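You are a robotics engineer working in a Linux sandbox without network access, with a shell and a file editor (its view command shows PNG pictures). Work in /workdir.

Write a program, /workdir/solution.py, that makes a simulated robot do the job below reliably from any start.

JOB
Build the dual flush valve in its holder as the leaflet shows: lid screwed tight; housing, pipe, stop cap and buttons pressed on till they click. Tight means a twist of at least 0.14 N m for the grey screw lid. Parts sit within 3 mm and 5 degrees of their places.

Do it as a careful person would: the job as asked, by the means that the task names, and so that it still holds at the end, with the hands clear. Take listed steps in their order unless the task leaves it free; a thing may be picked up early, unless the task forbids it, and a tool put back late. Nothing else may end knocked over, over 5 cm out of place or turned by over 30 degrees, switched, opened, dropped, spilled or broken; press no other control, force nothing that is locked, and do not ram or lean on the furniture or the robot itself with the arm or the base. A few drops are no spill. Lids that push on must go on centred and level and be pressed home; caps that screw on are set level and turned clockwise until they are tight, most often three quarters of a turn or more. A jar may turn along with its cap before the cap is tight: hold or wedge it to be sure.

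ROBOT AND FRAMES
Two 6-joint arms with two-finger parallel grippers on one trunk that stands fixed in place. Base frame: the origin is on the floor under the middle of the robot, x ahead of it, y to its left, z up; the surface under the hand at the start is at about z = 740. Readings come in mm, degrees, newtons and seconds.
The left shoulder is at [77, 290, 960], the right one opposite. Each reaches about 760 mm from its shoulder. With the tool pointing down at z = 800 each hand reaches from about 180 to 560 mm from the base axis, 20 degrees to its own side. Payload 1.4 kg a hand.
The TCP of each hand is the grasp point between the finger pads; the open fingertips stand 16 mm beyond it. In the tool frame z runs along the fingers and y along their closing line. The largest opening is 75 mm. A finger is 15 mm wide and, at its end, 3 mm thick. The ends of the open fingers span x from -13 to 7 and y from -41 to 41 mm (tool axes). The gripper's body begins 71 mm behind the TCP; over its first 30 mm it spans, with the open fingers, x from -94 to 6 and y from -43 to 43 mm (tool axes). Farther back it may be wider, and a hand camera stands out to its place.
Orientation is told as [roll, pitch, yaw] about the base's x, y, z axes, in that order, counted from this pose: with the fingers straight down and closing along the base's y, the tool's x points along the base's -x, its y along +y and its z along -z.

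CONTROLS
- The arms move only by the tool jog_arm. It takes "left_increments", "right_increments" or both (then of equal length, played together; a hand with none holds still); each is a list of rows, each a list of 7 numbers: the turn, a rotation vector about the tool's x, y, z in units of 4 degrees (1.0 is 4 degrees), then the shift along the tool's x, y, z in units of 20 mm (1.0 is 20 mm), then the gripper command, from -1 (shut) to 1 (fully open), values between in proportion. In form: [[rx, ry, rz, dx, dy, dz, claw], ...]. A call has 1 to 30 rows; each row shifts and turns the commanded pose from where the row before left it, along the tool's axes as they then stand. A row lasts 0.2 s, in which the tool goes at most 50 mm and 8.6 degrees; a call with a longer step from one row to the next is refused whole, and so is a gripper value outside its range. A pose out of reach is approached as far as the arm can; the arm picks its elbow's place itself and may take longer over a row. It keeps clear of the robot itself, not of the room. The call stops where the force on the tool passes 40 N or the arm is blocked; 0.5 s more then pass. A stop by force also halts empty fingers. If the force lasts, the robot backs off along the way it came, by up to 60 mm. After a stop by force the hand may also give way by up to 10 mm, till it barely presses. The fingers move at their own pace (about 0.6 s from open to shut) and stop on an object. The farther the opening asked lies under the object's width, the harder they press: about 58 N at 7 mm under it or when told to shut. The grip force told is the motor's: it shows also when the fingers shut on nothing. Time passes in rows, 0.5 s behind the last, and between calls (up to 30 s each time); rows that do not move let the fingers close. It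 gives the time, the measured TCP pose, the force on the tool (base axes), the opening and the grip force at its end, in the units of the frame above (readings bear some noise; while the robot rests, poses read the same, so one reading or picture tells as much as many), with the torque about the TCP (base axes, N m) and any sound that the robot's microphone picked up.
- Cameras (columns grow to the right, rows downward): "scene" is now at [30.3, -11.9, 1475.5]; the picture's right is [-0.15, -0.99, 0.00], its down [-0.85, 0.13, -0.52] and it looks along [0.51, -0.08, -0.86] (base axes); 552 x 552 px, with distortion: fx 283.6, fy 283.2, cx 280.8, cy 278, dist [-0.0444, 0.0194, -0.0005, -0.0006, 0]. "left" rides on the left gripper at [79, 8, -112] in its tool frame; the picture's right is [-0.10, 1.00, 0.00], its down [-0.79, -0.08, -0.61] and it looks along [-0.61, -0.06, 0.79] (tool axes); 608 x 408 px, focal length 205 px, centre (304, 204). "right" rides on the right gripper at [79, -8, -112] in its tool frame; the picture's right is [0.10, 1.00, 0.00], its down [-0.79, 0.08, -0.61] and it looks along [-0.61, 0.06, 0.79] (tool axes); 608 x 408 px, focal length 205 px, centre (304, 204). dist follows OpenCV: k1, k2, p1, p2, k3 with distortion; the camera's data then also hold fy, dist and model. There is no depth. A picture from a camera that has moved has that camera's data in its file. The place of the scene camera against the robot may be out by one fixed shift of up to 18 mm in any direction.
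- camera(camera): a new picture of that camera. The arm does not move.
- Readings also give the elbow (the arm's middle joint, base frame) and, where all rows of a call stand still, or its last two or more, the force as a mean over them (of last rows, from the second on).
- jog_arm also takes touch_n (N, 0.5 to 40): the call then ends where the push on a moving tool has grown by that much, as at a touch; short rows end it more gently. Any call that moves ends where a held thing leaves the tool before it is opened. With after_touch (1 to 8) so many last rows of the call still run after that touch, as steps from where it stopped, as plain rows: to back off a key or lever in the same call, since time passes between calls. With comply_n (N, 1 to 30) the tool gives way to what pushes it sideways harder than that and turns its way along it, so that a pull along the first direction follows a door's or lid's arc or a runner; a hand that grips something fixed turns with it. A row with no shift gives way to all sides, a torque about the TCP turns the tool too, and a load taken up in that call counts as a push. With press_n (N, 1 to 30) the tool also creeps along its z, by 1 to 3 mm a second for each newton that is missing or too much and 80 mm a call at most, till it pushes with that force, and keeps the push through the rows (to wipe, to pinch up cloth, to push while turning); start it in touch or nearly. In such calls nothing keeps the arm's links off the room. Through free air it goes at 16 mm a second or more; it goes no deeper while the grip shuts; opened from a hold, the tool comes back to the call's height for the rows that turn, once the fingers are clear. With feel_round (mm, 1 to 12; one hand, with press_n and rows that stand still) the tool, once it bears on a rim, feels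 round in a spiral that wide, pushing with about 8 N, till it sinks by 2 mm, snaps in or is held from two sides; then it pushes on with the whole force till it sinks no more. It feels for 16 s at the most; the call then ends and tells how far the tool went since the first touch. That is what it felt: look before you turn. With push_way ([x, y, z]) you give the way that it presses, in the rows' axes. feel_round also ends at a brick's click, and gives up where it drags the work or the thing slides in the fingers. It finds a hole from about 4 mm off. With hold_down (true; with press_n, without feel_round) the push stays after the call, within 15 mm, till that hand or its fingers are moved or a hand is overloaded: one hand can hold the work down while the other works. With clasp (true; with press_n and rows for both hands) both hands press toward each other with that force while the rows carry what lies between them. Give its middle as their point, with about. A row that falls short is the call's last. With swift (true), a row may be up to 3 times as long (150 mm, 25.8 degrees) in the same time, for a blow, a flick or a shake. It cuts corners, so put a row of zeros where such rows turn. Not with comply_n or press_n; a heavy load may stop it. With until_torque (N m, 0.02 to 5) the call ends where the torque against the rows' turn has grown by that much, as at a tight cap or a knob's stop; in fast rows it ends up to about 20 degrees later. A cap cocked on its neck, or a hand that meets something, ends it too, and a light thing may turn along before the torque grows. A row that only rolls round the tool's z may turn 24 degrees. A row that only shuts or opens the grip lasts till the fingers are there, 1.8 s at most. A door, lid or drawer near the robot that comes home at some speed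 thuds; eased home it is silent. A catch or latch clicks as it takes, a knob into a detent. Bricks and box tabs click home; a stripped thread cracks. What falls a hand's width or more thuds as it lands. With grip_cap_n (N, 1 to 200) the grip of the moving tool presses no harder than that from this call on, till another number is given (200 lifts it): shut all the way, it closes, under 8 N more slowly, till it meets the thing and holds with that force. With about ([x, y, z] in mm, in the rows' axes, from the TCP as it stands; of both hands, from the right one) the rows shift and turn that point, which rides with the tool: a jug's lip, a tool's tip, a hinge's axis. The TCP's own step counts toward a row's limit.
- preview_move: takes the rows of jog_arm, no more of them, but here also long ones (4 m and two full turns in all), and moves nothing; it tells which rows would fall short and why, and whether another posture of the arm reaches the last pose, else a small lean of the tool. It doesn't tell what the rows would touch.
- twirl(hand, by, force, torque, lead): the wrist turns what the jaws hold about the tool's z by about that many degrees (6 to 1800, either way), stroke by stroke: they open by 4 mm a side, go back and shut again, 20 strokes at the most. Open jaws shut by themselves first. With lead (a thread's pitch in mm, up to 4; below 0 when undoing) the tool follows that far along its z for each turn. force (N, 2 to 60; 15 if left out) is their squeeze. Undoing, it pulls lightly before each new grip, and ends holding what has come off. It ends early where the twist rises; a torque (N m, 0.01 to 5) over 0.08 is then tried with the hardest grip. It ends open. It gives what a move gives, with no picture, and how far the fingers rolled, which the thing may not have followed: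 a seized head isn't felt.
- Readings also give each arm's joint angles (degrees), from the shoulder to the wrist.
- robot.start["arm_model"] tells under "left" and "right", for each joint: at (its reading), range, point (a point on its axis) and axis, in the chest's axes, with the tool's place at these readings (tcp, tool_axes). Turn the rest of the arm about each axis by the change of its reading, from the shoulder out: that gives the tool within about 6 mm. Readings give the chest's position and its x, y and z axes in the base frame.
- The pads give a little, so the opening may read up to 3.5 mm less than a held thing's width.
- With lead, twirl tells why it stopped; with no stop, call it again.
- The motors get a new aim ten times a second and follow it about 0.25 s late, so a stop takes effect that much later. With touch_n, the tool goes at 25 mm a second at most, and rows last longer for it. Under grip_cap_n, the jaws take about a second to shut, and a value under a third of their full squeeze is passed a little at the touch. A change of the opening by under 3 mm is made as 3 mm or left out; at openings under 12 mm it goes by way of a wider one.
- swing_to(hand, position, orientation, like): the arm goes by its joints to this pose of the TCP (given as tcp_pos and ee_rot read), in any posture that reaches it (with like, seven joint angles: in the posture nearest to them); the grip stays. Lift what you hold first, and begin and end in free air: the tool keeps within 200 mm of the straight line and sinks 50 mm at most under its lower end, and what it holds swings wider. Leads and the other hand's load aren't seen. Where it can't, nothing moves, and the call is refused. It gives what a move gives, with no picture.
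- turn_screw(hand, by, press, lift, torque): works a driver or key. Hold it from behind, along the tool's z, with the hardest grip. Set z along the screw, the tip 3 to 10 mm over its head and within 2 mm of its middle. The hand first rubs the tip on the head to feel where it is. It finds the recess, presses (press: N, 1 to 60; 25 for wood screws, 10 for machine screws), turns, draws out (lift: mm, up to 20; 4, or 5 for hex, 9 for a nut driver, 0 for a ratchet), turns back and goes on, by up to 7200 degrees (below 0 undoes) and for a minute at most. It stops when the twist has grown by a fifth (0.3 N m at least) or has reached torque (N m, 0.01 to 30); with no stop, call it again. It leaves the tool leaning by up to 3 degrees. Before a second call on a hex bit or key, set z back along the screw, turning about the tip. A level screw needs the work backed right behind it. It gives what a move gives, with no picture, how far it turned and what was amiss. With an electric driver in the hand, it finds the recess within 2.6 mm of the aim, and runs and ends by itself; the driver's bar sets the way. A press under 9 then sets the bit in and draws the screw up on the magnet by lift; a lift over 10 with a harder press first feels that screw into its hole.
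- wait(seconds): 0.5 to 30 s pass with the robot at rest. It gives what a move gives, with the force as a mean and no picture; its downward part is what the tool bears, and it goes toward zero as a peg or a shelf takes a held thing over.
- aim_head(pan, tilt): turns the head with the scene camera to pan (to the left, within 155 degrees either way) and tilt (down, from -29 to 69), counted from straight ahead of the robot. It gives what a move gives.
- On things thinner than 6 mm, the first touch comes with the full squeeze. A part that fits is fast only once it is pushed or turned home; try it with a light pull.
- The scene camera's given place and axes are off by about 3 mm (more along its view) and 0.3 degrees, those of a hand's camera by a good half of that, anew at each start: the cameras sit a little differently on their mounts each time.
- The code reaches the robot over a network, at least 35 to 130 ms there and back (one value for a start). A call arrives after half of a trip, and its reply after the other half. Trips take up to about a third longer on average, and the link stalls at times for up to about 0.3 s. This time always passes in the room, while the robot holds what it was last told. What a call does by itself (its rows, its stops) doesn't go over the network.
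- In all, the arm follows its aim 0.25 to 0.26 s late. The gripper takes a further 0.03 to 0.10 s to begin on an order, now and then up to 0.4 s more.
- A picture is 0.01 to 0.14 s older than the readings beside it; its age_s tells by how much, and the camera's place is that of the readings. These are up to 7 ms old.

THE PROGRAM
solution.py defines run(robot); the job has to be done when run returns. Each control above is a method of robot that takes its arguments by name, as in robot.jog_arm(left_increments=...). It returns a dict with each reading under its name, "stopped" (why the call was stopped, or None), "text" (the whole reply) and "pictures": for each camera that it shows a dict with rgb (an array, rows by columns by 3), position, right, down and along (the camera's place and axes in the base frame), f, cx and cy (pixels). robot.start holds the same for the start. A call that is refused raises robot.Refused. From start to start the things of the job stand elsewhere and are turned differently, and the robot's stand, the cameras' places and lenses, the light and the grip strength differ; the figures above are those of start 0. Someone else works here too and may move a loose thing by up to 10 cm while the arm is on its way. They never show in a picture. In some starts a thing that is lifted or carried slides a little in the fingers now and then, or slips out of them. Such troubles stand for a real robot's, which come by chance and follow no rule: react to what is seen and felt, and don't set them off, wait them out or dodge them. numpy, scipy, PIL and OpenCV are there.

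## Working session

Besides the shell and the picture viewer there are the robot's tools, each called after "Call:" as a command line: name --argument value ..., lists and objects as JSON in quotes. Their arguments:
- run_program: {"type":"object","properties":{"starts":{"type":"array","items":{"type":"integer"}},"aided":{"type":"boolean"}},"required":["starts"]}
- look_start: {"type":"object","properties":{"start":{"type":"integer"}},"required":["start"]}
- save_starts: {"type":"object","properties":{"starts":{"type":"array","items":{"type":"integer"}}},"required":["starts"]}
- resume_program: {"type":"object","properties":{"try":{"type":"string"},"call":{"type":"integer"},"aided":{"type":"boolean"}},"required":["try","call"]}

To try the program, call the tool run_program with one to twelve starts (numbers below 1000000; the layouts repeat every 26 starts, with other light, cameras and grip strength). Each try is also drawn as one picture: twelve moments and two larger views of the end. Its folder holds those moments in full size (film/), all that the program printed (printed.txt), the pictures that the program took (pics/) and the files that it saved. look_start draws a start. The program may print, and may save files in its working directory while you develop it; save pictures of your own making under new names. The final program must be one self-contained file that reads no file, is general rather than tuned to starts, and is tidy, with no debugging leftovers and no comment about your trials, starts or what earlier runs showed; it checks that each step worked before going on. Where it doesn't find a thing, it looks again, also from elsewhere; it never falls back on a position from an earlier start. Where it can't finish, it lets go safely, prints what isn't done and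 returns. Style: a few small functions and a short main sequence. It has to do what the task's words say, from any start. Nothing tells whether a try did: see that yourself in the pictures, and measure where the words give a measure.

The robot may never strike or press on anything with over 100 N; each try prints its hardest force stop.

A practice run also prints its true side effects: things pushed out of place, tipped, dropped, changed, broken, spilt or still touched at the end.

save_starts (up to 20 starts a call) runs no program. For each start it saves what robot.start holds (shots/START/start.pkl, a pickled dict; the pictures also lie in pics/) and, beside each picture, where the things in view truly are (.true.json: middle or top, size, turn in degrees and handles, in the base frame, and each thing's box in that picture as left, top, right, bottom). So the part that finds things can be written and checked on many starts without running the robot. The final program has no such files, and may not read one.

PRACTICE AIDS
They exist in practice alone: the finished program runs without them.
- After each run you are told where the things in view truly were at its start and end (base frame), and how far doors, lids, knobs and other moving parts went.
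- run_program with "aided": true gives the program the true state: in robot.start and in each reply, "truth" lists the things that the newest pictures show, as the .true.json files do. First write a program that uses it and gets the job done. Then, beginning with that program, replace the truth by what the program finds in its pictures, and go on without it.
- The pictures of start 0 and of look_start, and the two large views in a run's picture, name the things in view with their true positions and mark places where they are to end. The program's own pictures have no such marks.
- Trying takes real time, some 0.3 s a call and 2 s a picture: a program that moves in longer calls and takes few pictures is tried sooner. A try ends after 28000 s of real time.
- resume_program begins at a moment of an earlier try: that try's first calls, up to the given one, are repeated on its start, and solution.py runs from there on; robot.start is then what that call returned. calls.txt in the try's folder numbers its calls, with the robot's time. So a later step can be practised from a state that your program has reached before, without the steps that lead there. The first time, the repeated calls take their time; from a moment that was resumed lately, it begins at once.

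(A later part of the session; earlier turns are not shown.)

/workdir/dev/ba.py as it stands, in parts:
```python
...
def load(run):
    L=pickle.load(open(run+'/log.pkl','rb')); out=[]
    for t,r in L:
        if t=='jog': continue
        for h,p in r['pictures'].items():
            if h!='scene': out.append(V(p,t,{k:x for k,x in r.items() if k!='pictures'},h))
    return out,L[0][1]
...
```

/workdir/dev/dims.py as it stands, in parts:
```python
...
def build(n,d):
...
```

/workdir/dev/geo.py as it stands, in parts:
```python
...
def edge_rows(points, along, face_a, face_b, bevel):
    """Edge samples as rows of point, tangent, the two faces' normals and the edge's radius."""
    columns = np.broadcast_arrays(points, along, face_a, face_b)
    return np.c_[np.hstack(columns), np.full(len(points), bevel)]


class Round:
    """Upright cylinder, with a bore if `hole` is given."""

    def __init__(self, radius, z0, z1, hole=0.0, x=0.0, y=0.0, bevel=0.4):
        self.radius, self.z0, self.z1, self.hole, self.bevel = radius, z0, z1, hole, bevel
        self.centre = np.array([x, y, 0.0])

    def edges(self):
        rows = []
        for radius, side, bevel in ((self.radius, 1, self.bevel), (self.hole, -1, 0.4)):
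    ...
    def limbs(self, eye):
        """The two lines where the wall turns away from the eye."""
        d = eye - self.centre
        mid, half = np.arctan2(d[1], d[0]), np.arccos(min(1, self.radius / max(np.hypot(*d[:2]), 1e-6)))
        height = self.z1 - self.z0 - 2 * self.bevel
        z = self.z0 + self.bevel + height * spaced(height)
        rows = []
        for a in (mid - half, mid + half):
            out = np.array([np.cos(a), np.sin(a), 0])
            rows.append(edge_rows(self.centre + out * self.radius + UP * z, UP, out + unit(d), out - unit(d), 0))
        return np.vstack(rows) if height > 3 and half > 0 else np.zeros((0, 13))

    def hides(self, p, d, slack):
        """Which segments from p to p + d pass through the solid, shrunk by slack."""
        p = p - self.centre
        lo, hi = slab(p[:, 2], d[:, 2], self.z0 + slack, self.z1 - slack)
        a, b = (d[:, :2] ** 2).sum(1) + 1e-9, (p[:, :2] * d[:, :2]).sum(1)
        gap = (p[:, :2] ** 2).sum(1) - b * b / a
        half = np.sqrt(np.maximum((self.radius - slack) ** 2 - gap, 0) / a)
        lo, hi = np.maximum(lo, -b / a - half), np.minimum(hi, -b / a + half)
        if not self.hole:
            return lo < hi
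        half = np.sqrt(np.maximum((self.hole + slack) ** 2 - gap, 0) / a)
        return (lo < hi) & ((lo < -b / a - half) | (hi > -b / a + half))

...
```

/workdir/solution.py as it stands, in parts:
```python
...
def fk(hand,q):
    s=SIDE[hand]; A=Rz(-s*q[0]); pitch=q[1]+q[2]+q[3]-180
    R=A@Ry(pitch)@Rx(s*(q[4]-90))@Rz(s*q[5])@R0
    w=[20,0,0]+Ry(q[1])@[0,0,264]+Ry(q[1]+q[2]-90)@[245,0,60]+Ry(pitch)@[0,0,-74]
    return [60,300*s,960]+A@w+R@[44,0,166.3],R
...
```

```bash
cd /workdir; cat > /tmp/a.py <<'E'
import json,glob,cv2,numpy as np
np.set_printoptions(suppress=True,precision=2,linewidth=200)
ims=[]
for s in range(26):
  for h in('left','right'):
    im=cv2.imread(f'shots/{s}/pics/000_{h}.png'); rgb=cv2.GaussianBlur(im[...,::-1].astype('f'),(0,0),1)+4
    L=np.log(rgb); u=L[...,0]-L[...,1]; v=L[...,1]-L[...,2]
    w=(u>.15)&(u<.6)&(v>.3)&(v<1.1)
    g=rgb[330:400,250:360].reshape(-1,3).mean(0)
    if s<13: print(s,h,'wood frac %.2f'%w.mean(),np.percentile(u[w],[5,50,95]),np.percentile(v[w],[5,50,95]),np.percentile(rgb[...,0][w],[5,50,95]),'grip',g)
    if h=='left' or s%3==0: ims.append(cv2.resize(im,(380,255),interpolation=cv2.INTER_AREA))
cv2.imwrite('v/a.png',np.vstack([np.hstack(ims[i:i+5]) for i in range(0,35,5)]))
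E
python /tmp/a.py
```

```text
0 left wood frac 0.48 [0.24 0.27 0.31] [0.4  0.45 0.5 ] [113.15 167.65 194.53] grip [51.03 48.49 45.63]
0 right wood frac 0.42 [0.23 0.26 0.29] [0.39 0.44 0.49] [115.1  166.53 192.82] grip [54.94 53.05 50.54]
1 left wood frac 0.47 [0.22 0.24 0.28] [0.35 0.4  0.45] [134.97 198.8  234.52] grip [54.71 52.85 52.32]
1 right wood frac 0.34 [0.24 0.26 0.3 ] [0.36 0.41 0.46] [119.08 169.34 197.22] grip [56.16 53.23 52.06]
2 left wood frac 0.38 [0.23 0.25 0.3 ] [0.37 0.44 0.5 ] [125.22 182.67 227.79] grip [50.75 48.96 47.05]
2 right wood frac 0.52 [0.25 0.27 0.31] [0.41 0.48 0.53] [119.89 163.89 208.08] grip [67.72 63.73 58.19]
3 left wood frac 0.49 [0.22 0.25 0.28] [0.34 0.38 0.43] [110.77 158.33 183.05] grip [55.09 53.45 53.43]
3 right wood frac 0.41 [0.2  0.23 0.26] [0.33 0.37 0.42] [116.15 164.52 193.1 ] grip [42.91 42.22 42.73]
4 left wood frac 0.52 [0.27 0.3  0.35] [0.46 0.53 0.58] [ 71.39 163.01 188.95] grip [56.07 51.08 44.46]
4 right wood frac 0.44 [0.24 0.28 0.32] [0.41 0.48 0.53] [ 77.53 162.95 188.95] grip [55.46 51.6  46.93]
5 left wood frac 0.33 [0.17 0.18 0.22] [0.32 0.35 0.4 ] [132.85 177.65 207.15] grip [50.45 52.26 54.62]
5 right wood frac 0.27 [0.22 0.24 0.28] [0.35 0.41 0.46] [123.15 167.21 189.03] grip [54.61 52.83 51.91]
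6 left wood frac 0.50 [0.24 0.27 0.31] [0.38 0.43 0.48] [115.   169.18 196.89] grip [58.   55.23 53.29]
6 right wood frac 0.34 [0.24 0.27 0.3 ] [0.38 0.45 0.5 ] [115.96 171.85 194.35] grip [59.48 56.76 53.78]
7 left wood frac 0.48 [0.2  0.23 0.26] [0.35 0.4  0.45] [105.22 150.82 175.53] grip [52.45 51.96 51.46]
7 right wood frac 0.30 [0.2  0.22 0.26] [0.35 0.39 0.45] [119.14 192.95 225.19] grip [71.13 70.7  70.1 ]
8 left wood frac 0.32 [0.23 0.26 0.29] [0.33 0.37 0.42] [132.8  174.04 204.69] grip [52.62 50.62 52.27]
8 right wood frac 0.27 [0.22 0.24 0.28] [0.34 0.39 0.44] [141.15 180.07 201.69] grip [60.06 58.25 58.84]
9 left wood frac 0.41 [0.25 0.28 0.32] [0.32 0.36 0.41] [127.7  182.08 224.19] grip [58.49 53.74 55.17]
9 right wood frac 0.52 [0.22 0.24 0.28] [0.35 0.39 0.45] [117.82 162.59 187.7 ] grip [63.59 61.57 61.03]
10 left wood frac 0.33 [0.2  0.23 0.27] [0.37 0.42 0.47] [104.81 142.84 165.56] grip [49.2  48.52 47.55]
10 right wood frac 0.29 [0.27 0.3  0.34] [0.37 0.45 0.5 ] [135.86 189.04 220.82] grip [66.89 61.03 57.69]
11 left wood frac 0.50 [0.18 0.21 0.24] [0.35 0.39 0.44] [105.15 157.52 180.82] grip [42.91 43.6  43.83]
11 right wood frac 0.50 [0.19 0.22 0.26] [0.31 0.35 0.4 ] [107.24 152.93 177.21] grip [52.91 53.02 55.54]
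12 left wood frac 0.34 [0.32 0.35 0.39] [0.39 0.48 0.53] [125.25 176.97 207.97] grip [51.36 44.47 41.52]
12 right wood frac 0.35 [0.16 0.17 0.21] [0.34 0.39 0.44] [138.84 178.75 208.62] grip [63.35 66.15 67.22]
```

View /workdir/v/a.png

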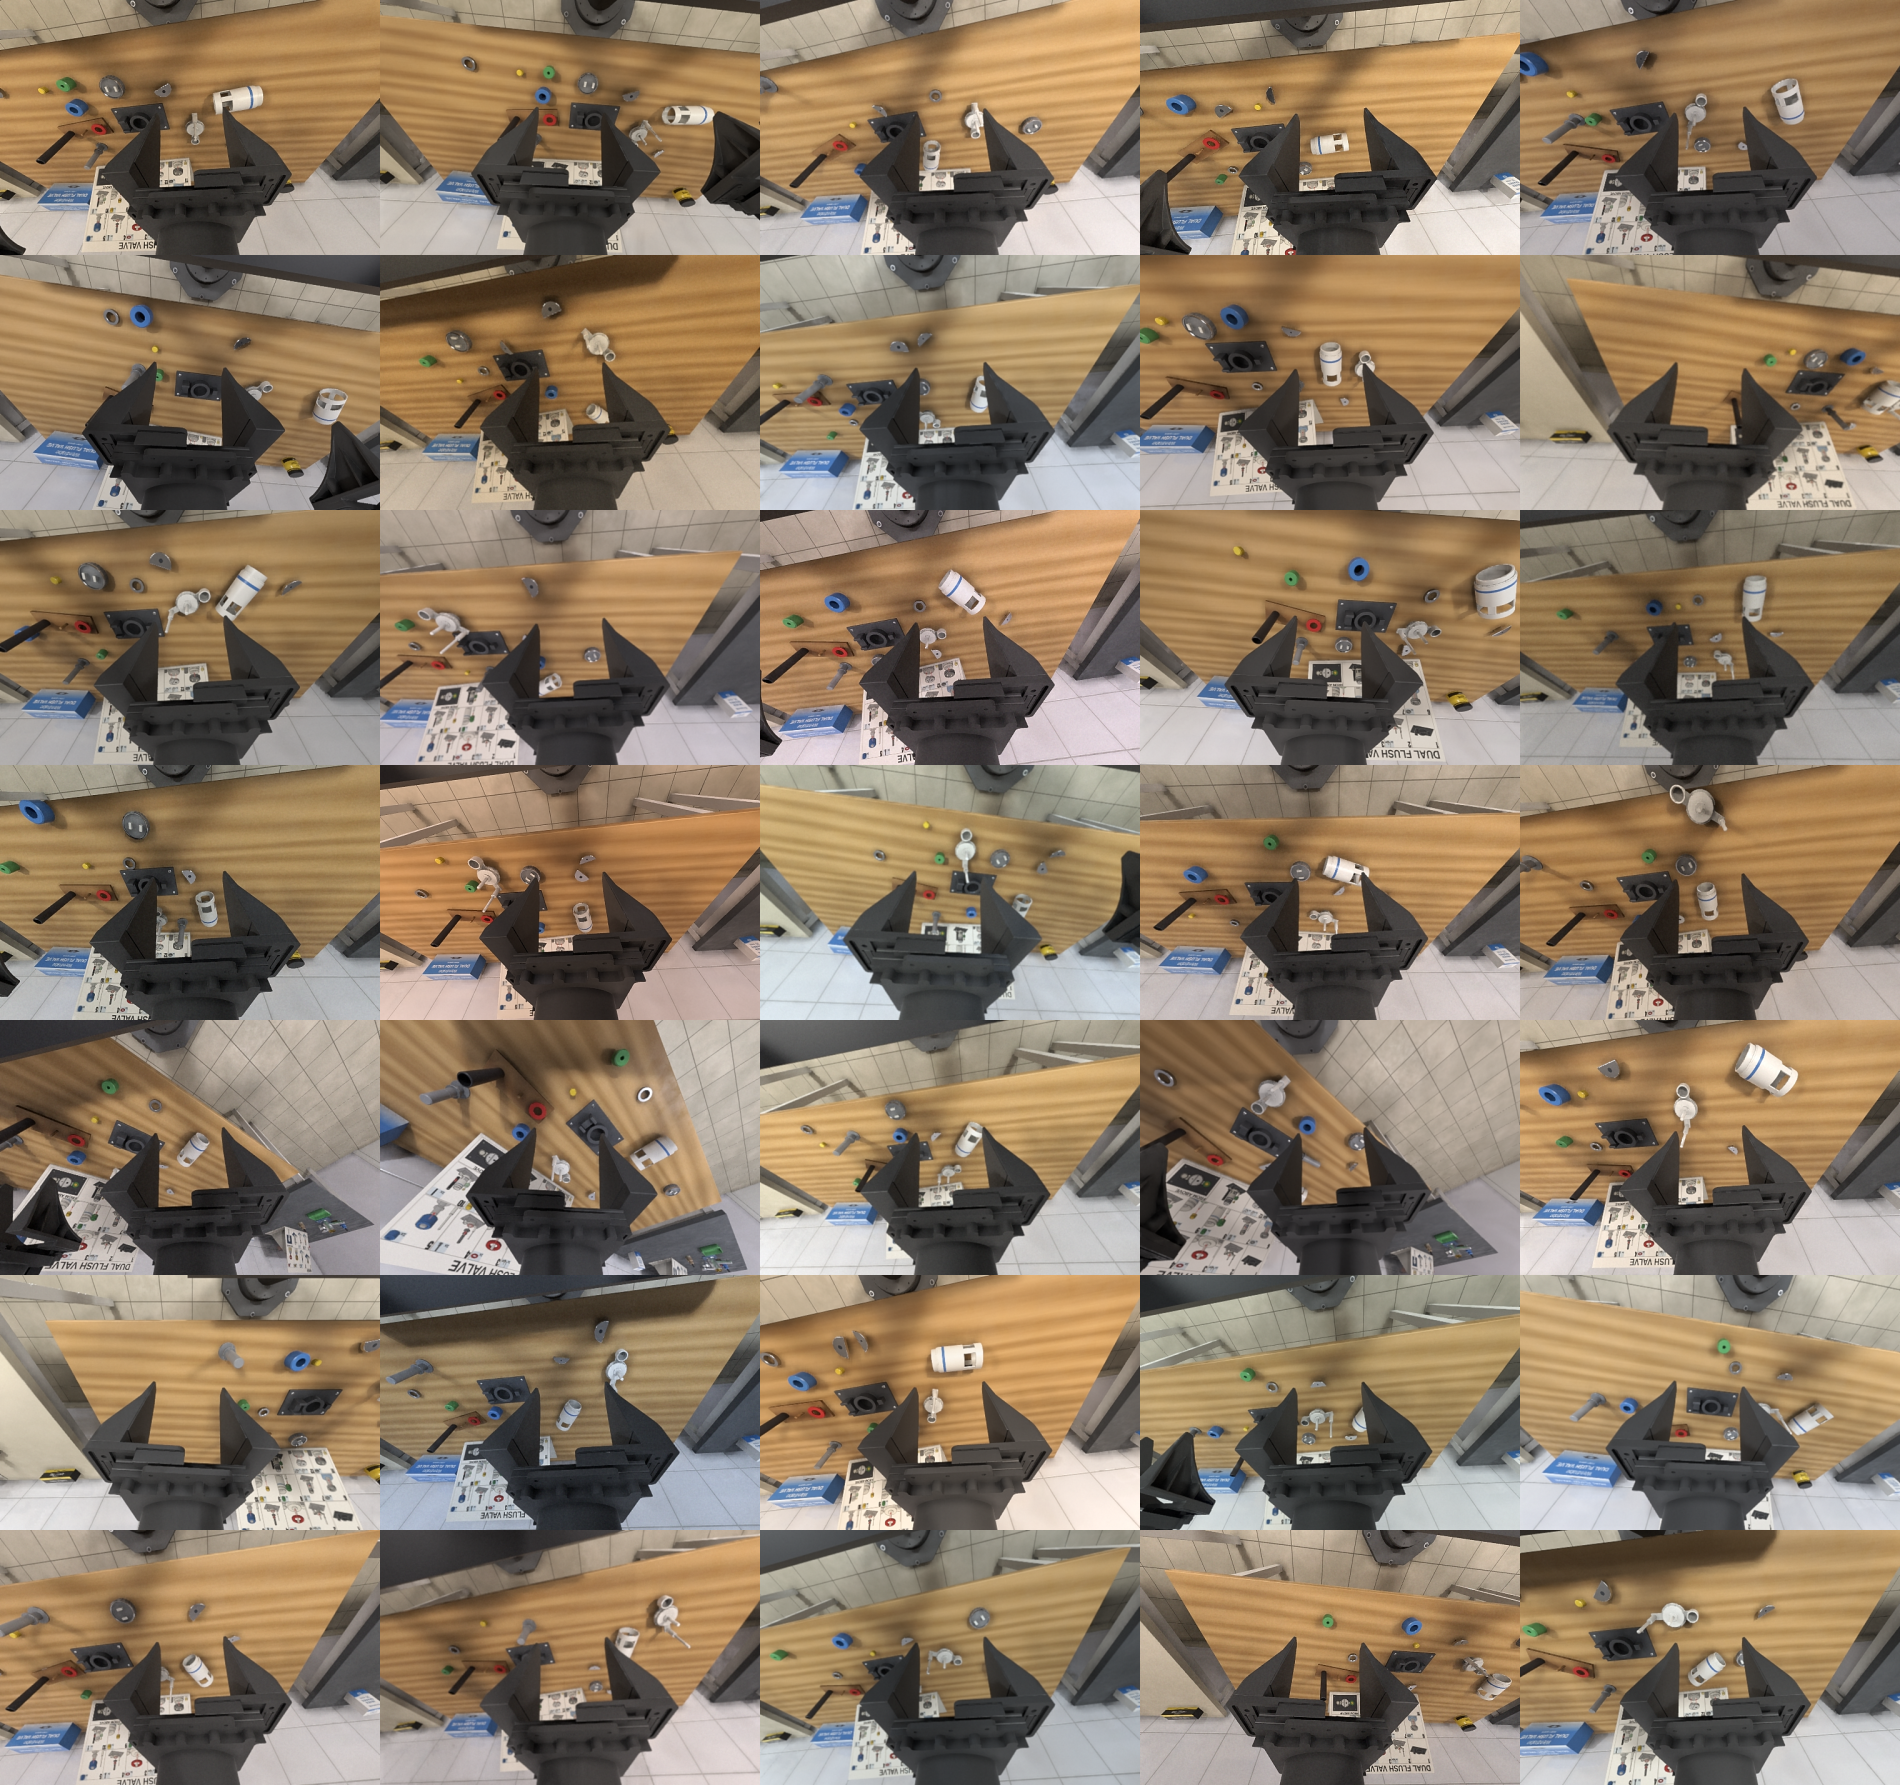

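```bash
mkdir -p /workdir/src && cd /workdir && cat > src/a_geometry.py <<'E'
"""Builds the dual flush valve in its holder, step by step as on the leaflet.

Units are mm, degrees and newtons; a pose is a 4x4 matrix. Models of the parts are fitted to the edges in the
hand cameras' pictures, and one Kalman filter keeps the parts' poses together with the arms' calibration.
"""
from dataclasses import dataclass
from functools import cached_property, lru_cache

import cv2
import numpy as np
from scipy.linalg import block_diag
from scipy.spatial import cKDTree
from scipy.spatial.transform import Rotation

TABLE = 740.0
UP = np.array([0.0, 0.0, 1.0])
RAD = np.pi / 180


class Trouble(Exception):
    """A step did not work as it should."""


# ---------------------------------------------------------------- poses

def length(v):
    return np.linalg.norm(v, axis=-1)


def unit(v):
    return v / np.maximum(length(v)[..., None], 1e-9)


def stack(*columns):
    return np.stack(np.broadcast_arrays(*columns), -1).astype(float)


def skew(v):
    return np.cross(np.eye(3), np.asarray(v, float)[..., None, :])


def pose(turn=(0, 0, 0), shift=(0, 0, 0)):
    """Pose, or array of poses, from a rotation vector and a shift."""
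    turn = np.radians(turn)
    angle, K = length(turn)[..., None, None], skew(unit(turn))
    T = np.zeros(np.broadcast_shapes(turn.shape, np.shape(shift))[:-1] + (4, 4))
    T[..., :3, :3] = np.eye(3) + np.sin(angle) * K + (1 - np.cos(angle)) * K @ K
    T[..., :3, 3], T[..., 3, 3] = shift, 1
    return T


def at(x=0.0, y=0.0, z=0.0, yaw=0.0):
    return pose(stack(0, 0, yaw), stack(x, y, z))


def pitched(angle):
    return pose(stack(0, angle, 0))


def inv(T):
    return np.linalg.inv(T)


def apply(T, points):
    shift = T[..., :3, 3] if points.ndim == 1 else T[..., None, :3, 3]
    return points @ T[..., :3, :3].swapaxes(-1, -2) + shift


def twist(T):
    """Rotation vector and shift of a pose, as six numbers."""
    return np.concatenate([Rotation.from_matrix(T[..., :3, :3]).as_rotvec(degrees=True), T[..., :3, 3]], -1)


def nudged(T, step):
    return T @ pose(step[..., :3], step[..., 3:])


def adjoint(T):
    """Matrix that tells a small twist of a frame as the twist of the frame T that is fixed to it."""
    R = T[:3, :3].T
    return np.block([[R, np.zeros((3, 3))], [-RAD * R @ skew(T[:3, 3]), R]])


def between(a, b, step):
    """Poses on the straight way from a to b, about `step` mm or a third as many degrees apart."""
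    move = twist(inv(a) @ b)
    count = int(max(length(move[3:]), 3 * length(move[:3])) / step) + 1
    return nudged(a, np.arange(1, count + 1)[:, None] / count * move)


def heading(v):
    return np.degrees(np.arctan2(v[..., 1], v[..., 0]))


def angle_between(a, b):
    return np.degrees(np.arccos(np.clip((unit(a) * unit(b)).sum(-1), -1, 1)))


def wrapped(angle, period=360):
    return (angle + period / 2) % period - period / 2


# ---------------------------------------------------------------- solids

def spaced(span, step=2.5):
    count = max(2, int(span / step + 0.6))
    return (np.arange(count)[:, None] + 0.5) / count


def edge_rows(points, along, face_a, face_b, bevel):
    """Edge samples as rows of point, tangent, the two faces' normals and the edge's radius."""
    return np.c_[np.hstack(np.broadcast_arrays(points, along, face_a, face_b)), np.full(len(points), bevel)]


def slab(z, dz, z0, z1):
    a, b = (z0 - z) / (dz + 1e-12), (z1 - z) / (dz + 1e-12)
    return np.maximum(np.minimum(a, b), 0), np.minimum(np.maximum(a, b), 1)


class Round:
    """Upright cylinder, with a bore if `hole` is given."""

    def __init__(self, radius, z0, z1, hole=0.0, x=0.0, y=0.0, bevel=0.4):
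        self.radius, self.z0, self.z1, self.hole, self.bevel = radius, z0, z1, hole, bevel
        self.centre = np.array([x, y, 0.0])

    def edges(self):
        rows = []
        for radius, side, bevel in ((self.radius, 1, self.bevel), (self.hole, -1, 0.4)):
            if radius > 0:
                a = 2 * np.pi * spaced(max(2 * np.pi * radius, 35))
                out = np.c_[np.cos(a), np.sin(a), 0 * a]
                for z, up in ((self.z0, -1), (self.z1, 1)):
                    core = self.centre + out * (radius - side * bevel) + UP * (z - up * bevel)
                    rows.append(edge_rows(core, np.cross(UP, out), side * out, up * UP, bevel))
        return np.vstack(rows)

    def limbs(self, eye):
        """The two lines where the wall turns away from the eye."""
        d = eye - self.centre
        middle, half = np.arctan2(d[1], d[0]), np.arccos(min(1, self.radius / max(length(d[:2]), 1e-6)))
        height = self.z1 - self.z0 - 2 * self.bevel
        if height < 3 or half == 0:
            return np.zeros((0, 13))
        line = self.centre + UP * (self.z0 + self.bevel + height * spaced(height))
        outs = [np.array([np.cos(a), np.sin(a), 0]) for a in (middle - half, middle + half)]
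        return np.vstack([edge_rows(line + out * self.radius, UP, out + unit(d), out - unit(d), 0) for out in outs])

    def hides(self, p, d, slack):
        """Which segments from p to p + d pass through the solid, shrunk by slack."""
        p = p - self.centre
        lo, hi = slab(p[:, 2], d[:, 2], self.z0 + slack, self.z1 - slack)
        a, b = (d[:, :2] ** 2).sum(1) + 1e-9, (p[:, :2] * d[:, :2]).sum(1)
        miss = (p[:, :2] ** 2).sum(1) - b * b / a
        half = np.sqrt(np.maximum((self.radius - slack) ** 2 - miss, 0) / a)
        lo, hi = np.maximum(lo, -b / a - half), np.minimum(hi, -b / a + half)
        if not self.hole:
            return lo < hi
        half = np.sqrt(np.maximum((self.hole + slack) ** 2 - miss, 0) / a)
        return (lo < hi) & ((lo < -b / a - half) | (hi > -b / a + half))

    def sideways(self, p):
        r = length((p - self.centre)[..., :2])
        return np.maximum(r - self.radius, self.hole - r if self.hole else -1e3)


class Prism:
    """Upright prism over a convex outline that is listed anticlockwise."""

    def __init__(self, outline, z0, z1, bevel=0.4):
        self.corners = np.c_[np.array(outline, float), np.zeros(len(outline))]
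        self.sides = np.roll(self.corners, -1, 0) - self.corners
        self.normals = unit(np.cross(self.sides, UP))
        self.offsets = (self.normals * self.corners).sum(1)
        self.z0, self.z1, self.bevel = z0, z1, bevel

    def edges(self):
        rows, b = [], self.bevel
        for corner, side, out, before in zip(self.corners, self.sides, self.normals, np.roll(self.normals, 1, 0)):
            line = corner + side * spaced(length(side)) - b * out
            rows += [edge_rows(line + UP * (z - up * b), unit(side), out, up * UP, b)
                     for z, up in ((self.z0, -1), (self.z1, 1))]
            if out @ before < 0.8:
                z = self.z0 + (self.z1 - self.z0) * spaced(self.z1 - self.z0)
                rows.append(edge_rows(corner - b * (out + before) / (1 + out @ before) + UP * z, UP, out, before, b))
        return np.vstack(rows)

    def limbs(self, eye):
        return np.zeros((0, 13))

    def hides(self, p, d, slack):
        lo, hi = slab(p[:, 2], d[:, 2], self.z0 + slack, self.z1 - slack)
        rate = d @ self.normals.T + 1e-12
        cut = (self.offsets - slack - p @ self.normals.T) / rate
        return np.maximum(lo, np.where(rate < 0, cut, 0).max(1)) < np.minimum(hi, np.where(rate > 0, cut, 1).min(1))

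    def sideways(self, p):
        return (p @ self.normals.T - self.offsets).max(-1)


def box(x0, x1, y0, y1, z0, z1, bevel=0.4, yaw=0):
    corners = np.array([(x0, y0, 0), (x1, y0, 0), (x1, y1, 0), (x0, y1, 0)], float)
    return Prism(apply(at(yaw=yaw), corners)[:, :2], z0, z1, bevel)


def segment(radius, chord, z0, z1):
    """The piece of a disc that lies beyond x = chord."""
    a = np.arccos(chord / radius) * np.linspace(-1, 1, 14)
    return Prism(radius * np.c_[np.cos(a), np.sin(a)], z0, z1)


class Shape:
    """A union of solids."""

    def __init__(self, *solids):
        self.solids = solids
        self.rows = np.vstack([s.edges() for s in solids])
        self.low, self.high = self.rows[:, :3].min(0) - 1, self.rows[:, :3].max(0) + 1
        self.middle = (self.low + self.high) / 2
        self.reach = length(self.rows[:, :3] - self.middle).max() + 1

    def distance(self, p):
        return np.min([np.maximum(s.sideways(p), np.maximum(s.z0 - p[..., 2], p[..., 2] - s.z1))
                       for s in self.solids], axis=0)

    @cached_property
    def cloud(self):
        """Points just under the surface, about 4 mm apart, in random order."""
        count = int(np.prod(self.high - self.low).clip(4e4, 3e5))
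        points = np.random.default_rng(0).uniform(self.low, self.high, (count, 3))
        points = points[np.abs(self.distance(points) + 0.4) < 0.4]
        return points[np.sort(np.unique((points // 4).astype(int), axis=0, return_index=True)[1])]

    def hides(self, p, eye, slack=0.3):
        """Which points the shape hides from the eye."""
        d = eye - p
        t = np.clip(((self.middle - p) * d).sum(1) / (d * d).sum(1), 0, 1)
        near = np.flatnonzero(length(p + t[:, None] * d - self.middle) < self.reach - min(slack, 0))
        hidden = np.zeros(len(p), bool)
        for solid in self.solids if len(near) else ():
            hidden[near] |= solid.hides(p[near], d[near], slack)
        return hidden

    def outline(self, eye):
        """Edge points seen from the eye, their normals across the line of sight, and which lie on the silhouette."""
        rows = np.vstack([self.rows] + [s.limbs(eye) for s in self.solids])
        p, along, a, b, bevel = rows[:, :3], rows[:, 3:6], rows[:, 6:9], rows[:, 9:12], rows[:, 12:]
        sight = unit(eye - p)
        facing = ((a * sight).sum(1) > 0).astype(int) + ((b * sight).sum(1) > 0)
        across = np.cross(along, sight)
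        normal = unit(across) * np.sign((across * (a + b)).sum(1, keepdims=True) + 1e-9)
        p = p + bevel * np.where(facing[:, None] == 1, normal, unit(a + b))
        seen = (facing > 0) & (length(across) > 0.25)
        seen[seen] = ~self.hides((p + 0.6 * bevel * unit(a + b))[seen], eye)
        p, normal = p[seen], normal[seen]
        return p, normal, ~self.hides(2 * p - eye + 0.9 * normal, eye, 0)
E
cat > src/b_parts.py <<'E'
# ---------------------------------------------------------------- the valve

@dataclass
class Grip:
    """Fingers close across the line through (x, 0, z), with the pads' middle there."""
    z: float
    width: float
    x: float = 0.0
    yaws: tuple = None
    cost: float = 0.0


@dataclass(eq=False)
class Part:
    name: str
    colour: str
    shape: Shape
    symmetry: int = 0         # smallest turn after which it looks the same; 0 for a round part
    base: 'Part' = None       # what it is mounted on
    place: np.ndarray = None  # its pose on that base
    entry: float = 0.0        # height over its place at which it begins to fit
    snug: float = 0.0         # height over its place at which it meets its last tight fit
    clicks: bool = False
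    grips: tuple = ()
    squeeze: float = 30.0


HOLDER = Part('holder', 'black', Shape(
    box(-80, 80, -50, 50, 0, 4.8, 1), Round(30.1, 4.8, 24.8, 20.3, bevel=0.8), box(-54.2, -39.9, -8, 8, 4.8, 25, 0.8),
    box(36.6, 56, -22.5, -14.6, 4.8, 35.6, 1), box(36.6, 56, 14.6, 22.5, 4.8, 35.6, 1),
    box(36.6, 56, -14.6, 14.6, 4.8, 24.8, 0.8),
    *[Round(3.9, 4.8, 6.2, x=x, y=y) for x in (-68, 68) for y in (-38, 38)]), 360)
SEAT = Part('valve seat', 'white', Shape(
    Round(19.9, 0, 17.1), Round(30.1, 17.1, 22), Round(26.1, 22, 29, bevel=1), Round(11.2, 29, 32, bevel=1),
    Round(4.1, 32, 77, bevel=1.5), box(-55, -28, -8, 8, 17.5, 22), Round(6.1, 22, 57, x=-48),
    Round(3, 57, 115.6, x=-48, bevel=1.5), Round(14, 17.1, 36.4, 11.5, x=47), box(28, 35.5, -11, 11, 17.5, 22)),
    360, HOLDER, at(z=8), 17, 17, grips=(Grip(58, 8),))
WASHER = Part('seal washer', 'red', Shape(Round(22, 0, 4, 11.4, bevel=0.7)),
              0, SEAT, at(z=29), 48, 3, grips=(Grip(6, 44),), squeeze=8)
TUBE = Part('lift tube', 'grey', Shape(Round(21.3, 0, 2.8), Round(9.9, 2.8, 96, bevel=2), Round(14.5, 23.5, 28.3)),
            0, SEAT, at(z=33), 44, 44, grips=(Grip(75, 20), Grip(50, 20, cost=1)))
BLUE = Part('blue float', 'blue', Shape(Round(21.9, 0, 29.2, 10.4, bevel=1.8)),
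            0, TUBE, at(z=28), 68, 68, grips=(Grip(19, 44),))
RING = Part('ring weight', 'chrome', Shape(Round(17.1, 0, 8.9, 10.7, bevel=0.7)),
            0, TUBE, at(z=58), 38, 38, grips=(Grip(9, 34),))
HOUSING = Part('housing', 'white', Shape(
    Round(28.6, 0, 16.2, 26.8), Round(28.6, 44, 83.7, 26.8, bevel=0.01), Round(28.59, 83.7, 89.7, 26.8, bevel=0),
    Round(28.6, 89.7, 100, 26.8, bevel=0.01), Round(24.9, 100, 113.7, 23.4),
    *[box(26.4, 28.2, -5.9, 5.9, 16.2, 44, 0.1, yaw) for yaw in (45, 135, 225, 315)]),
    90, SEAT, at(z=22), 107, 7, True, (Grip(82, 57), Grip(60, 57, cost=1)), 60)
GREEN = Part('green float', 'green', Shape(Round(14.8, 0, 27.2, 3.2, bevel=1.6)),
             0, SEAT, at(x=-48, z=57), 59, 59, grips=(Grip(20, 30),))
CAP = Part('stop cap', 'yellow', Shape(Round(8, 0, 13, bevel=1.5)),
           0, SEAT, at(x=-48, z=107), 9, 9, True, (Grip(10, 16),), 60)
PIPE = Part('overflow pipe', 'black', Shape(Round(10.7, 0, 119.7, 8.7, bevel=0.7)),
            0, SEAT, at(x=47, z=20), 16.5, 16.5, True, (Grip(108, 21),), 60)
LID = Part('screw lid', 'grey', Shape(
    Round(28.8, 0, 14.6), Round(28.1, 14.6, 17.9, 24.8), *[box(x - 3, x + 3, -6.8, 6.8, 14.6, 22.5) for x in (-8.9, 14.2)]),
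    360, HOUSING, at(z=102), 12, 12, grips=(Grip(11, 57.5),))
SMALL = Part('small button', 'chrome', Shape(
    segment(23.9, 6.4, 7.7, 15.5), Round(1.9, 15, 15.55, x=14, bevel=0)),
    360, LID, at(z=14.6), 8, 8, True, (Grip(13, 17.5, 15.2, (90, 270)),), 60)
LARGE = Part('large button', 'chrome', Shape(
    segment(24, -3.1, 7.8, 15.6), Round(4.2, 15, 15.65, x=8.7, bevel=0)),
    360, LID, at(z=14.6, yaw=180), 8, 8, True, (Grip(13, 48, 0, (0, 180)), Grip(13, 27, 10.5, (90, 270))), 60)
STEPS = [SEAT, WASHER, TUBE, BLUE, RING, HOUSING, GREEN, CAP, PIPE, LID, SMALL, LARGE]
E
cat > src/c_kinematics.py <<'E'
# ---------------------------------------------------------------- arm and gripper

JOINT_AXES = np.eye(3)[[2, 1, 1, 1, 0, 2]]
LINKS = [np.eye(4), at(x=20), at(z=264) @ pitched(-90), at(245, 0, 60) @ pitched(-90), at(z=-74), np.eye(4)]
WRIST_TO_TOOL = at(-44, 0, -166.3) @ pitched(180)
LOWEST = np.array([-125, -86, 19, -87, -87, -117])
HIGHEST = np.array([125, 116, 160, 87, 87, 117])
STIFFNESS = np.array([80, 80, 80, 10, 10, 10]) * 1000 * RAD  # N mm for each degree
WIDEST = 75.0

# The gripper in slices along the tool's z: its least x, its greatest x and a finger's thickness.
SLICES, BACKS, FRONTS, THICKNESS = np.array([
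    (-240, -80, -10, 0), (-86, -76, -12, 0), (-85, -92, 2, 0), (-72, -95, 7, 24), (-50, -96, 7, 23), (-42, -70, 7, 18),
    (-30, -51, 7, 13), (-10, -30, 6.5, 6.5), (0, -20, 6, 4.5), (16, -6, 4.5, 2.5)]).T
CAMERA_BODY = np.array([86.0, 0.0, -121.0])


def joint_frames(q):
    """Poses of the six joints and of the tool, from the foot of the arm."""
    frames, T = [], np.eye(4)
    for i, link in enumerate(LINKS):
        T = T @ link @ pose(q[..., i, None] * JOINT_AXES[i])
        frames.append(T)
    return frames + [T @ WRIST_TO_TOOL]


def forward(q):
    return joint_frames(q)[-1]


def jacobian(q):
    """Twist of the tool, in its own axes, for a degree of each joint."""
    *frames, tool = joint_frames(q)
    return np.column_stack([adjoint(inv(T) @ tool)[:, :3] @ axis for T, axis in zip(frames, JOINT_AXES)])


def inverse(T):
    """Joint angles for tool poses. Beyond reach, the elbow's angle goes on falling by a degree for each mm."""
    wrist = T @ inv(WRIST_TO_TOOL)
    azimuth = heading(wrist[..., :3, 3])
    W = at(yaw=-azimuth) @ wrist
    pitch = np.arctan2(W[..., 0, 2], W[..., 2, 2])
    lean, roll = -np.arcsin(W[..., 1, 2].clip(-1, 1)), np.arctan2(W[..., 1, 0], W[..., 1, 1])
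    r, z = W[..., 0, 3] - 20 + 74 * np.sin(pitch), W[..., 2, 3] + 74 * np.cos(pitch)
    span, upper, lower = np.hypot(r, z), 264, np.hypot(245, 60)
    bend = np.arccos(((span ** 2 - upper ** 2 - lower ** 2) / (2 * upper * lower)).clip(-1, 1))
    shoulder = np.arctan2(r, z) - np.arctan2(lower * np.sin(bend), upper + lower * np.cos(bend))
    elbow = bend + np.arctan2(60, 245) - RAD * np.maximum(span - upper - lower, 0)
    return stack(azimuth, *np.degrees([shoulder, elbow, pitch + np.pi - shoulder - elbow, lean, roll]))


def leeway(q):
    """Degrees to the nearest joint limit."""
    return np.minimum(q - LOWEST, HIGHEST - q).min(-1)


def gripper_distance(p, gap):
    """Distance from the gripper, roughly, of points in the tool's frame."""
    x, y, z = p[..., 0], np.abs(p[..., 1]), p[..., 2]
    outer = np.where(z > -72, gap / 2 + np.interp(z, SLICES, THICKNESS), np.where(z > -86, 46, 34))
    across = np.maximum(y - outer, np.minimum(gap / 2 - y, z + 57))
    along = np.maximum(x - np.interp(z, SLICES, FRONTS), 0.7 * (np.interp(z, SLICES, BACKS) - x))
    return np.maximum(np.maximum(across, along), np.maximum(z - 16, -240 - z))


def hand_distance(p, gap, side):
    """The same for the gripper together with its camera and the camera's stalk."""
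    p = p - [0, 8 * side, 0]
    stalk = np.maximum(np.hypot(p[..., 1], p[..., 2] + 116) - 8, np.abs(p[..., 0] - 35) - 50)
    return np.minimum(gripper_distance(p + [0, 8 * side, 0], gap), np.minimum(stalk, length(p - CAMERA_BODY) - 19))


def hand_corners(gap):
    """The hand's outermost points."""
    y = gap / 2 + THICKNESS
    corners = [stack(x, side * y, SLICES) for x in (BACKS, FRONTS) for side in (-1, 1)]
    return np.vstack(corners + [CAMERA_BODY + [(x, y, z) for x, z in ((2.5, 16.5), (17, -2.5)) for y in (-20, 20)]])
E
cat > build.py <<'E'
import glob,sys
def source(): return '\n\n'.join(open(f).read() for f in sorted(glob.glob('/workdir/src/*.py')))
if __name__=='__main__':
    s=source(); open('/workdir/valve.py','w').write(s)
    open('/workdir/solution.py','w').write(s+''.join('\n\n'+open(f).read() for f in sys.argv[1:]))
E
cat > /tmp/a.py <<'E'
import sys; sys.path.insert(0,'/workdir')
import build; exec(build.source())
import pickle,time
from dev import ba,base as B
np.set_printoptions(suppress=True,precision=2,linewidth=200)
q=np.array([10,40,70,60,20,30.]); T=forward(q); print(inverse(T), B.fk('left',[-10,40,70,60,110,30])[0]-[60,300,960],T[:3,3])
J=jacobian(q); print(np.abs(J-np.column_stack([twist(inv(T)@forward(q+e*1e-3))/1e-3 for e in np.eye(6)])).max())
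t=time.time(); print([(p.name,len(p.shape.cloud)) for p in [HOLDER]+STEPS],time.time()-t)
Vs,st=ba.load('runs/006_start0'); D,P,Pp,Ps,Ts=pickle.load(open('dev/b2.pkl','rb'))
parts=dict(zip(['holder','seat','washer','tube','blue','ring','housing','green','cap','pipe','lid','small','large'],[HOLDER]+STEPS))
S={n:[] for n in parts}
for v,T in list(zip(Vs,Ts))[::2]:
    v.T=T; L=np.log(cv2.GaussianBlur(v.rgb.astype('f'),(0,0),.6)+4); F=np.dstack([L[...,0]-L[...,1],L[...,1]-L[...,2],L.max(2)])
    F[...,:2]-=np.median(F[330:400,250:360,:2],(0,1))
    w=(np.abs(F[...,0]-.21)<.08)&(np.abs(F[...,1]-.39)<.12); F[...,2]-=np.median(F[...,2][w])
    for n,p in parts.items():
        c=p.shape.cloud; c=c[c[:,2]>c[:,2].max()-1.5] if p.colour=='chrome' else c
        uv=v.px(apply(P[n],c)); ok=(uv>2).all(1)&(uv<[605,405]).all(1)&(apply(inv(T),apply(P[n],c))[:,2]>50); uv=uv[ok].round().astype(int)
        uv=uv[ba.GRIP[uv[:,1],uv[:,0]]==0]; S[n].append(F[uv[:,1],uv[:,0]])
for n in S:
    a=np.vstack(S[n]); print(n,*[np.percentile(a[:,i],[10,30,50,70,90]) for i in range(3)])
E
python /tmp/a.py
```

```text
[10. 40. 70. 60. 20. 30.] [431.17 112.79 -65.98] [431.17 112.79 -65.98]
5.828428237730776e-05
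[('holder', 2942), ('valve seat', 1218), ('seal washer', 104), ('lift tube', 625), ('blue float', 589), ('ring weight', 188), ('housing', 1564), ('green float', 283), ('stop cap', 56), ('overflow pipe', 666), ('screw lid', 617), ('small button', 160), ('large button', 231)] 0.5600383281707764
holder [-0.04 -0.02 -0.01 -0.    0.03] [-0.06 -0.04 -0.03 -0.02  0.01] [-1.74 -1.23 -1.03 -0.9  -0.75]
seat [-0.02 -0.01  0.01  0.04  0.08] [-0.01  0.01  0.03  0.06  0.1 ] [-0.63 -0.28 -0.06  0.09  0.23]
washer [0.53 0.87 1.02 1.1  1.14] [0.04 0.06 0.07 0.18 0.31] [-0.28 -0.07  0.05  0.13  0.16]
tube [-0.01  0.01  0.03  0.05  0.11] [-0.02 -0.    0.02  0.04  0.12] [-0.83 -0.61 -0.48 -0.36 -0.2 ]
blue [-0.46 -0.41 -0.34 -0.23 -0.01] [-0.45 -0.41 -0.38 -0.32 -0.14] [-0.88 -0.51 -0.28 -0.04  0.07]
ring [-0.02  0.01  0.05  0.09  0.22] [-0.03  0.01  0.05  0.13  0.36] [-0.52 -0.32 -0.22 -0.02  0.25]
housing [-0.02 -0.    0.01  0.02  0.06] [-0.01  0.02  0.03  0.05  0.08] [-0.3   0.04  0.17  0.34  0.43]
green [-0.51 -0.46 -0.4  -0.27 -0.08] [0.36 0.43 0.46 0.49 0.55] [-0.82 -0.51 -0.29 -0.11 -0.  ]
cap [0.06 0.12 0.14 0.18 0.21] [0.52 0.76 0.87 0.98 1.16] [-0.26 -0.04  0.16  0.3   0.39]
pipe [0.05 0.11 0.15 0.19 0.24] [-0.    0.06  0.11  0.19  0.31] [-1.44 -1.3  -1.21 -1.09 -0.76]
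lid [-0.03 -0.01 -0.    0.03  0.1 ] [-0.04 -0.01  0.01  0.03  0.13] [-0.87 -0.56 -0.41 -0.3  -0.01]
small [-0.03 -0.    0.02  0.04  0.08] [-0.05 -0.02  0.01  0.04  0.09] [-0.2  -0.06 -0.01  0.05  0.13]
large [-0.03  0.    0.01  0.02  0.08] [-0.04 -0.01  0.01  0.01  0.09] [-0.6  -0.47 -0.42 -0.24  0.02]
```

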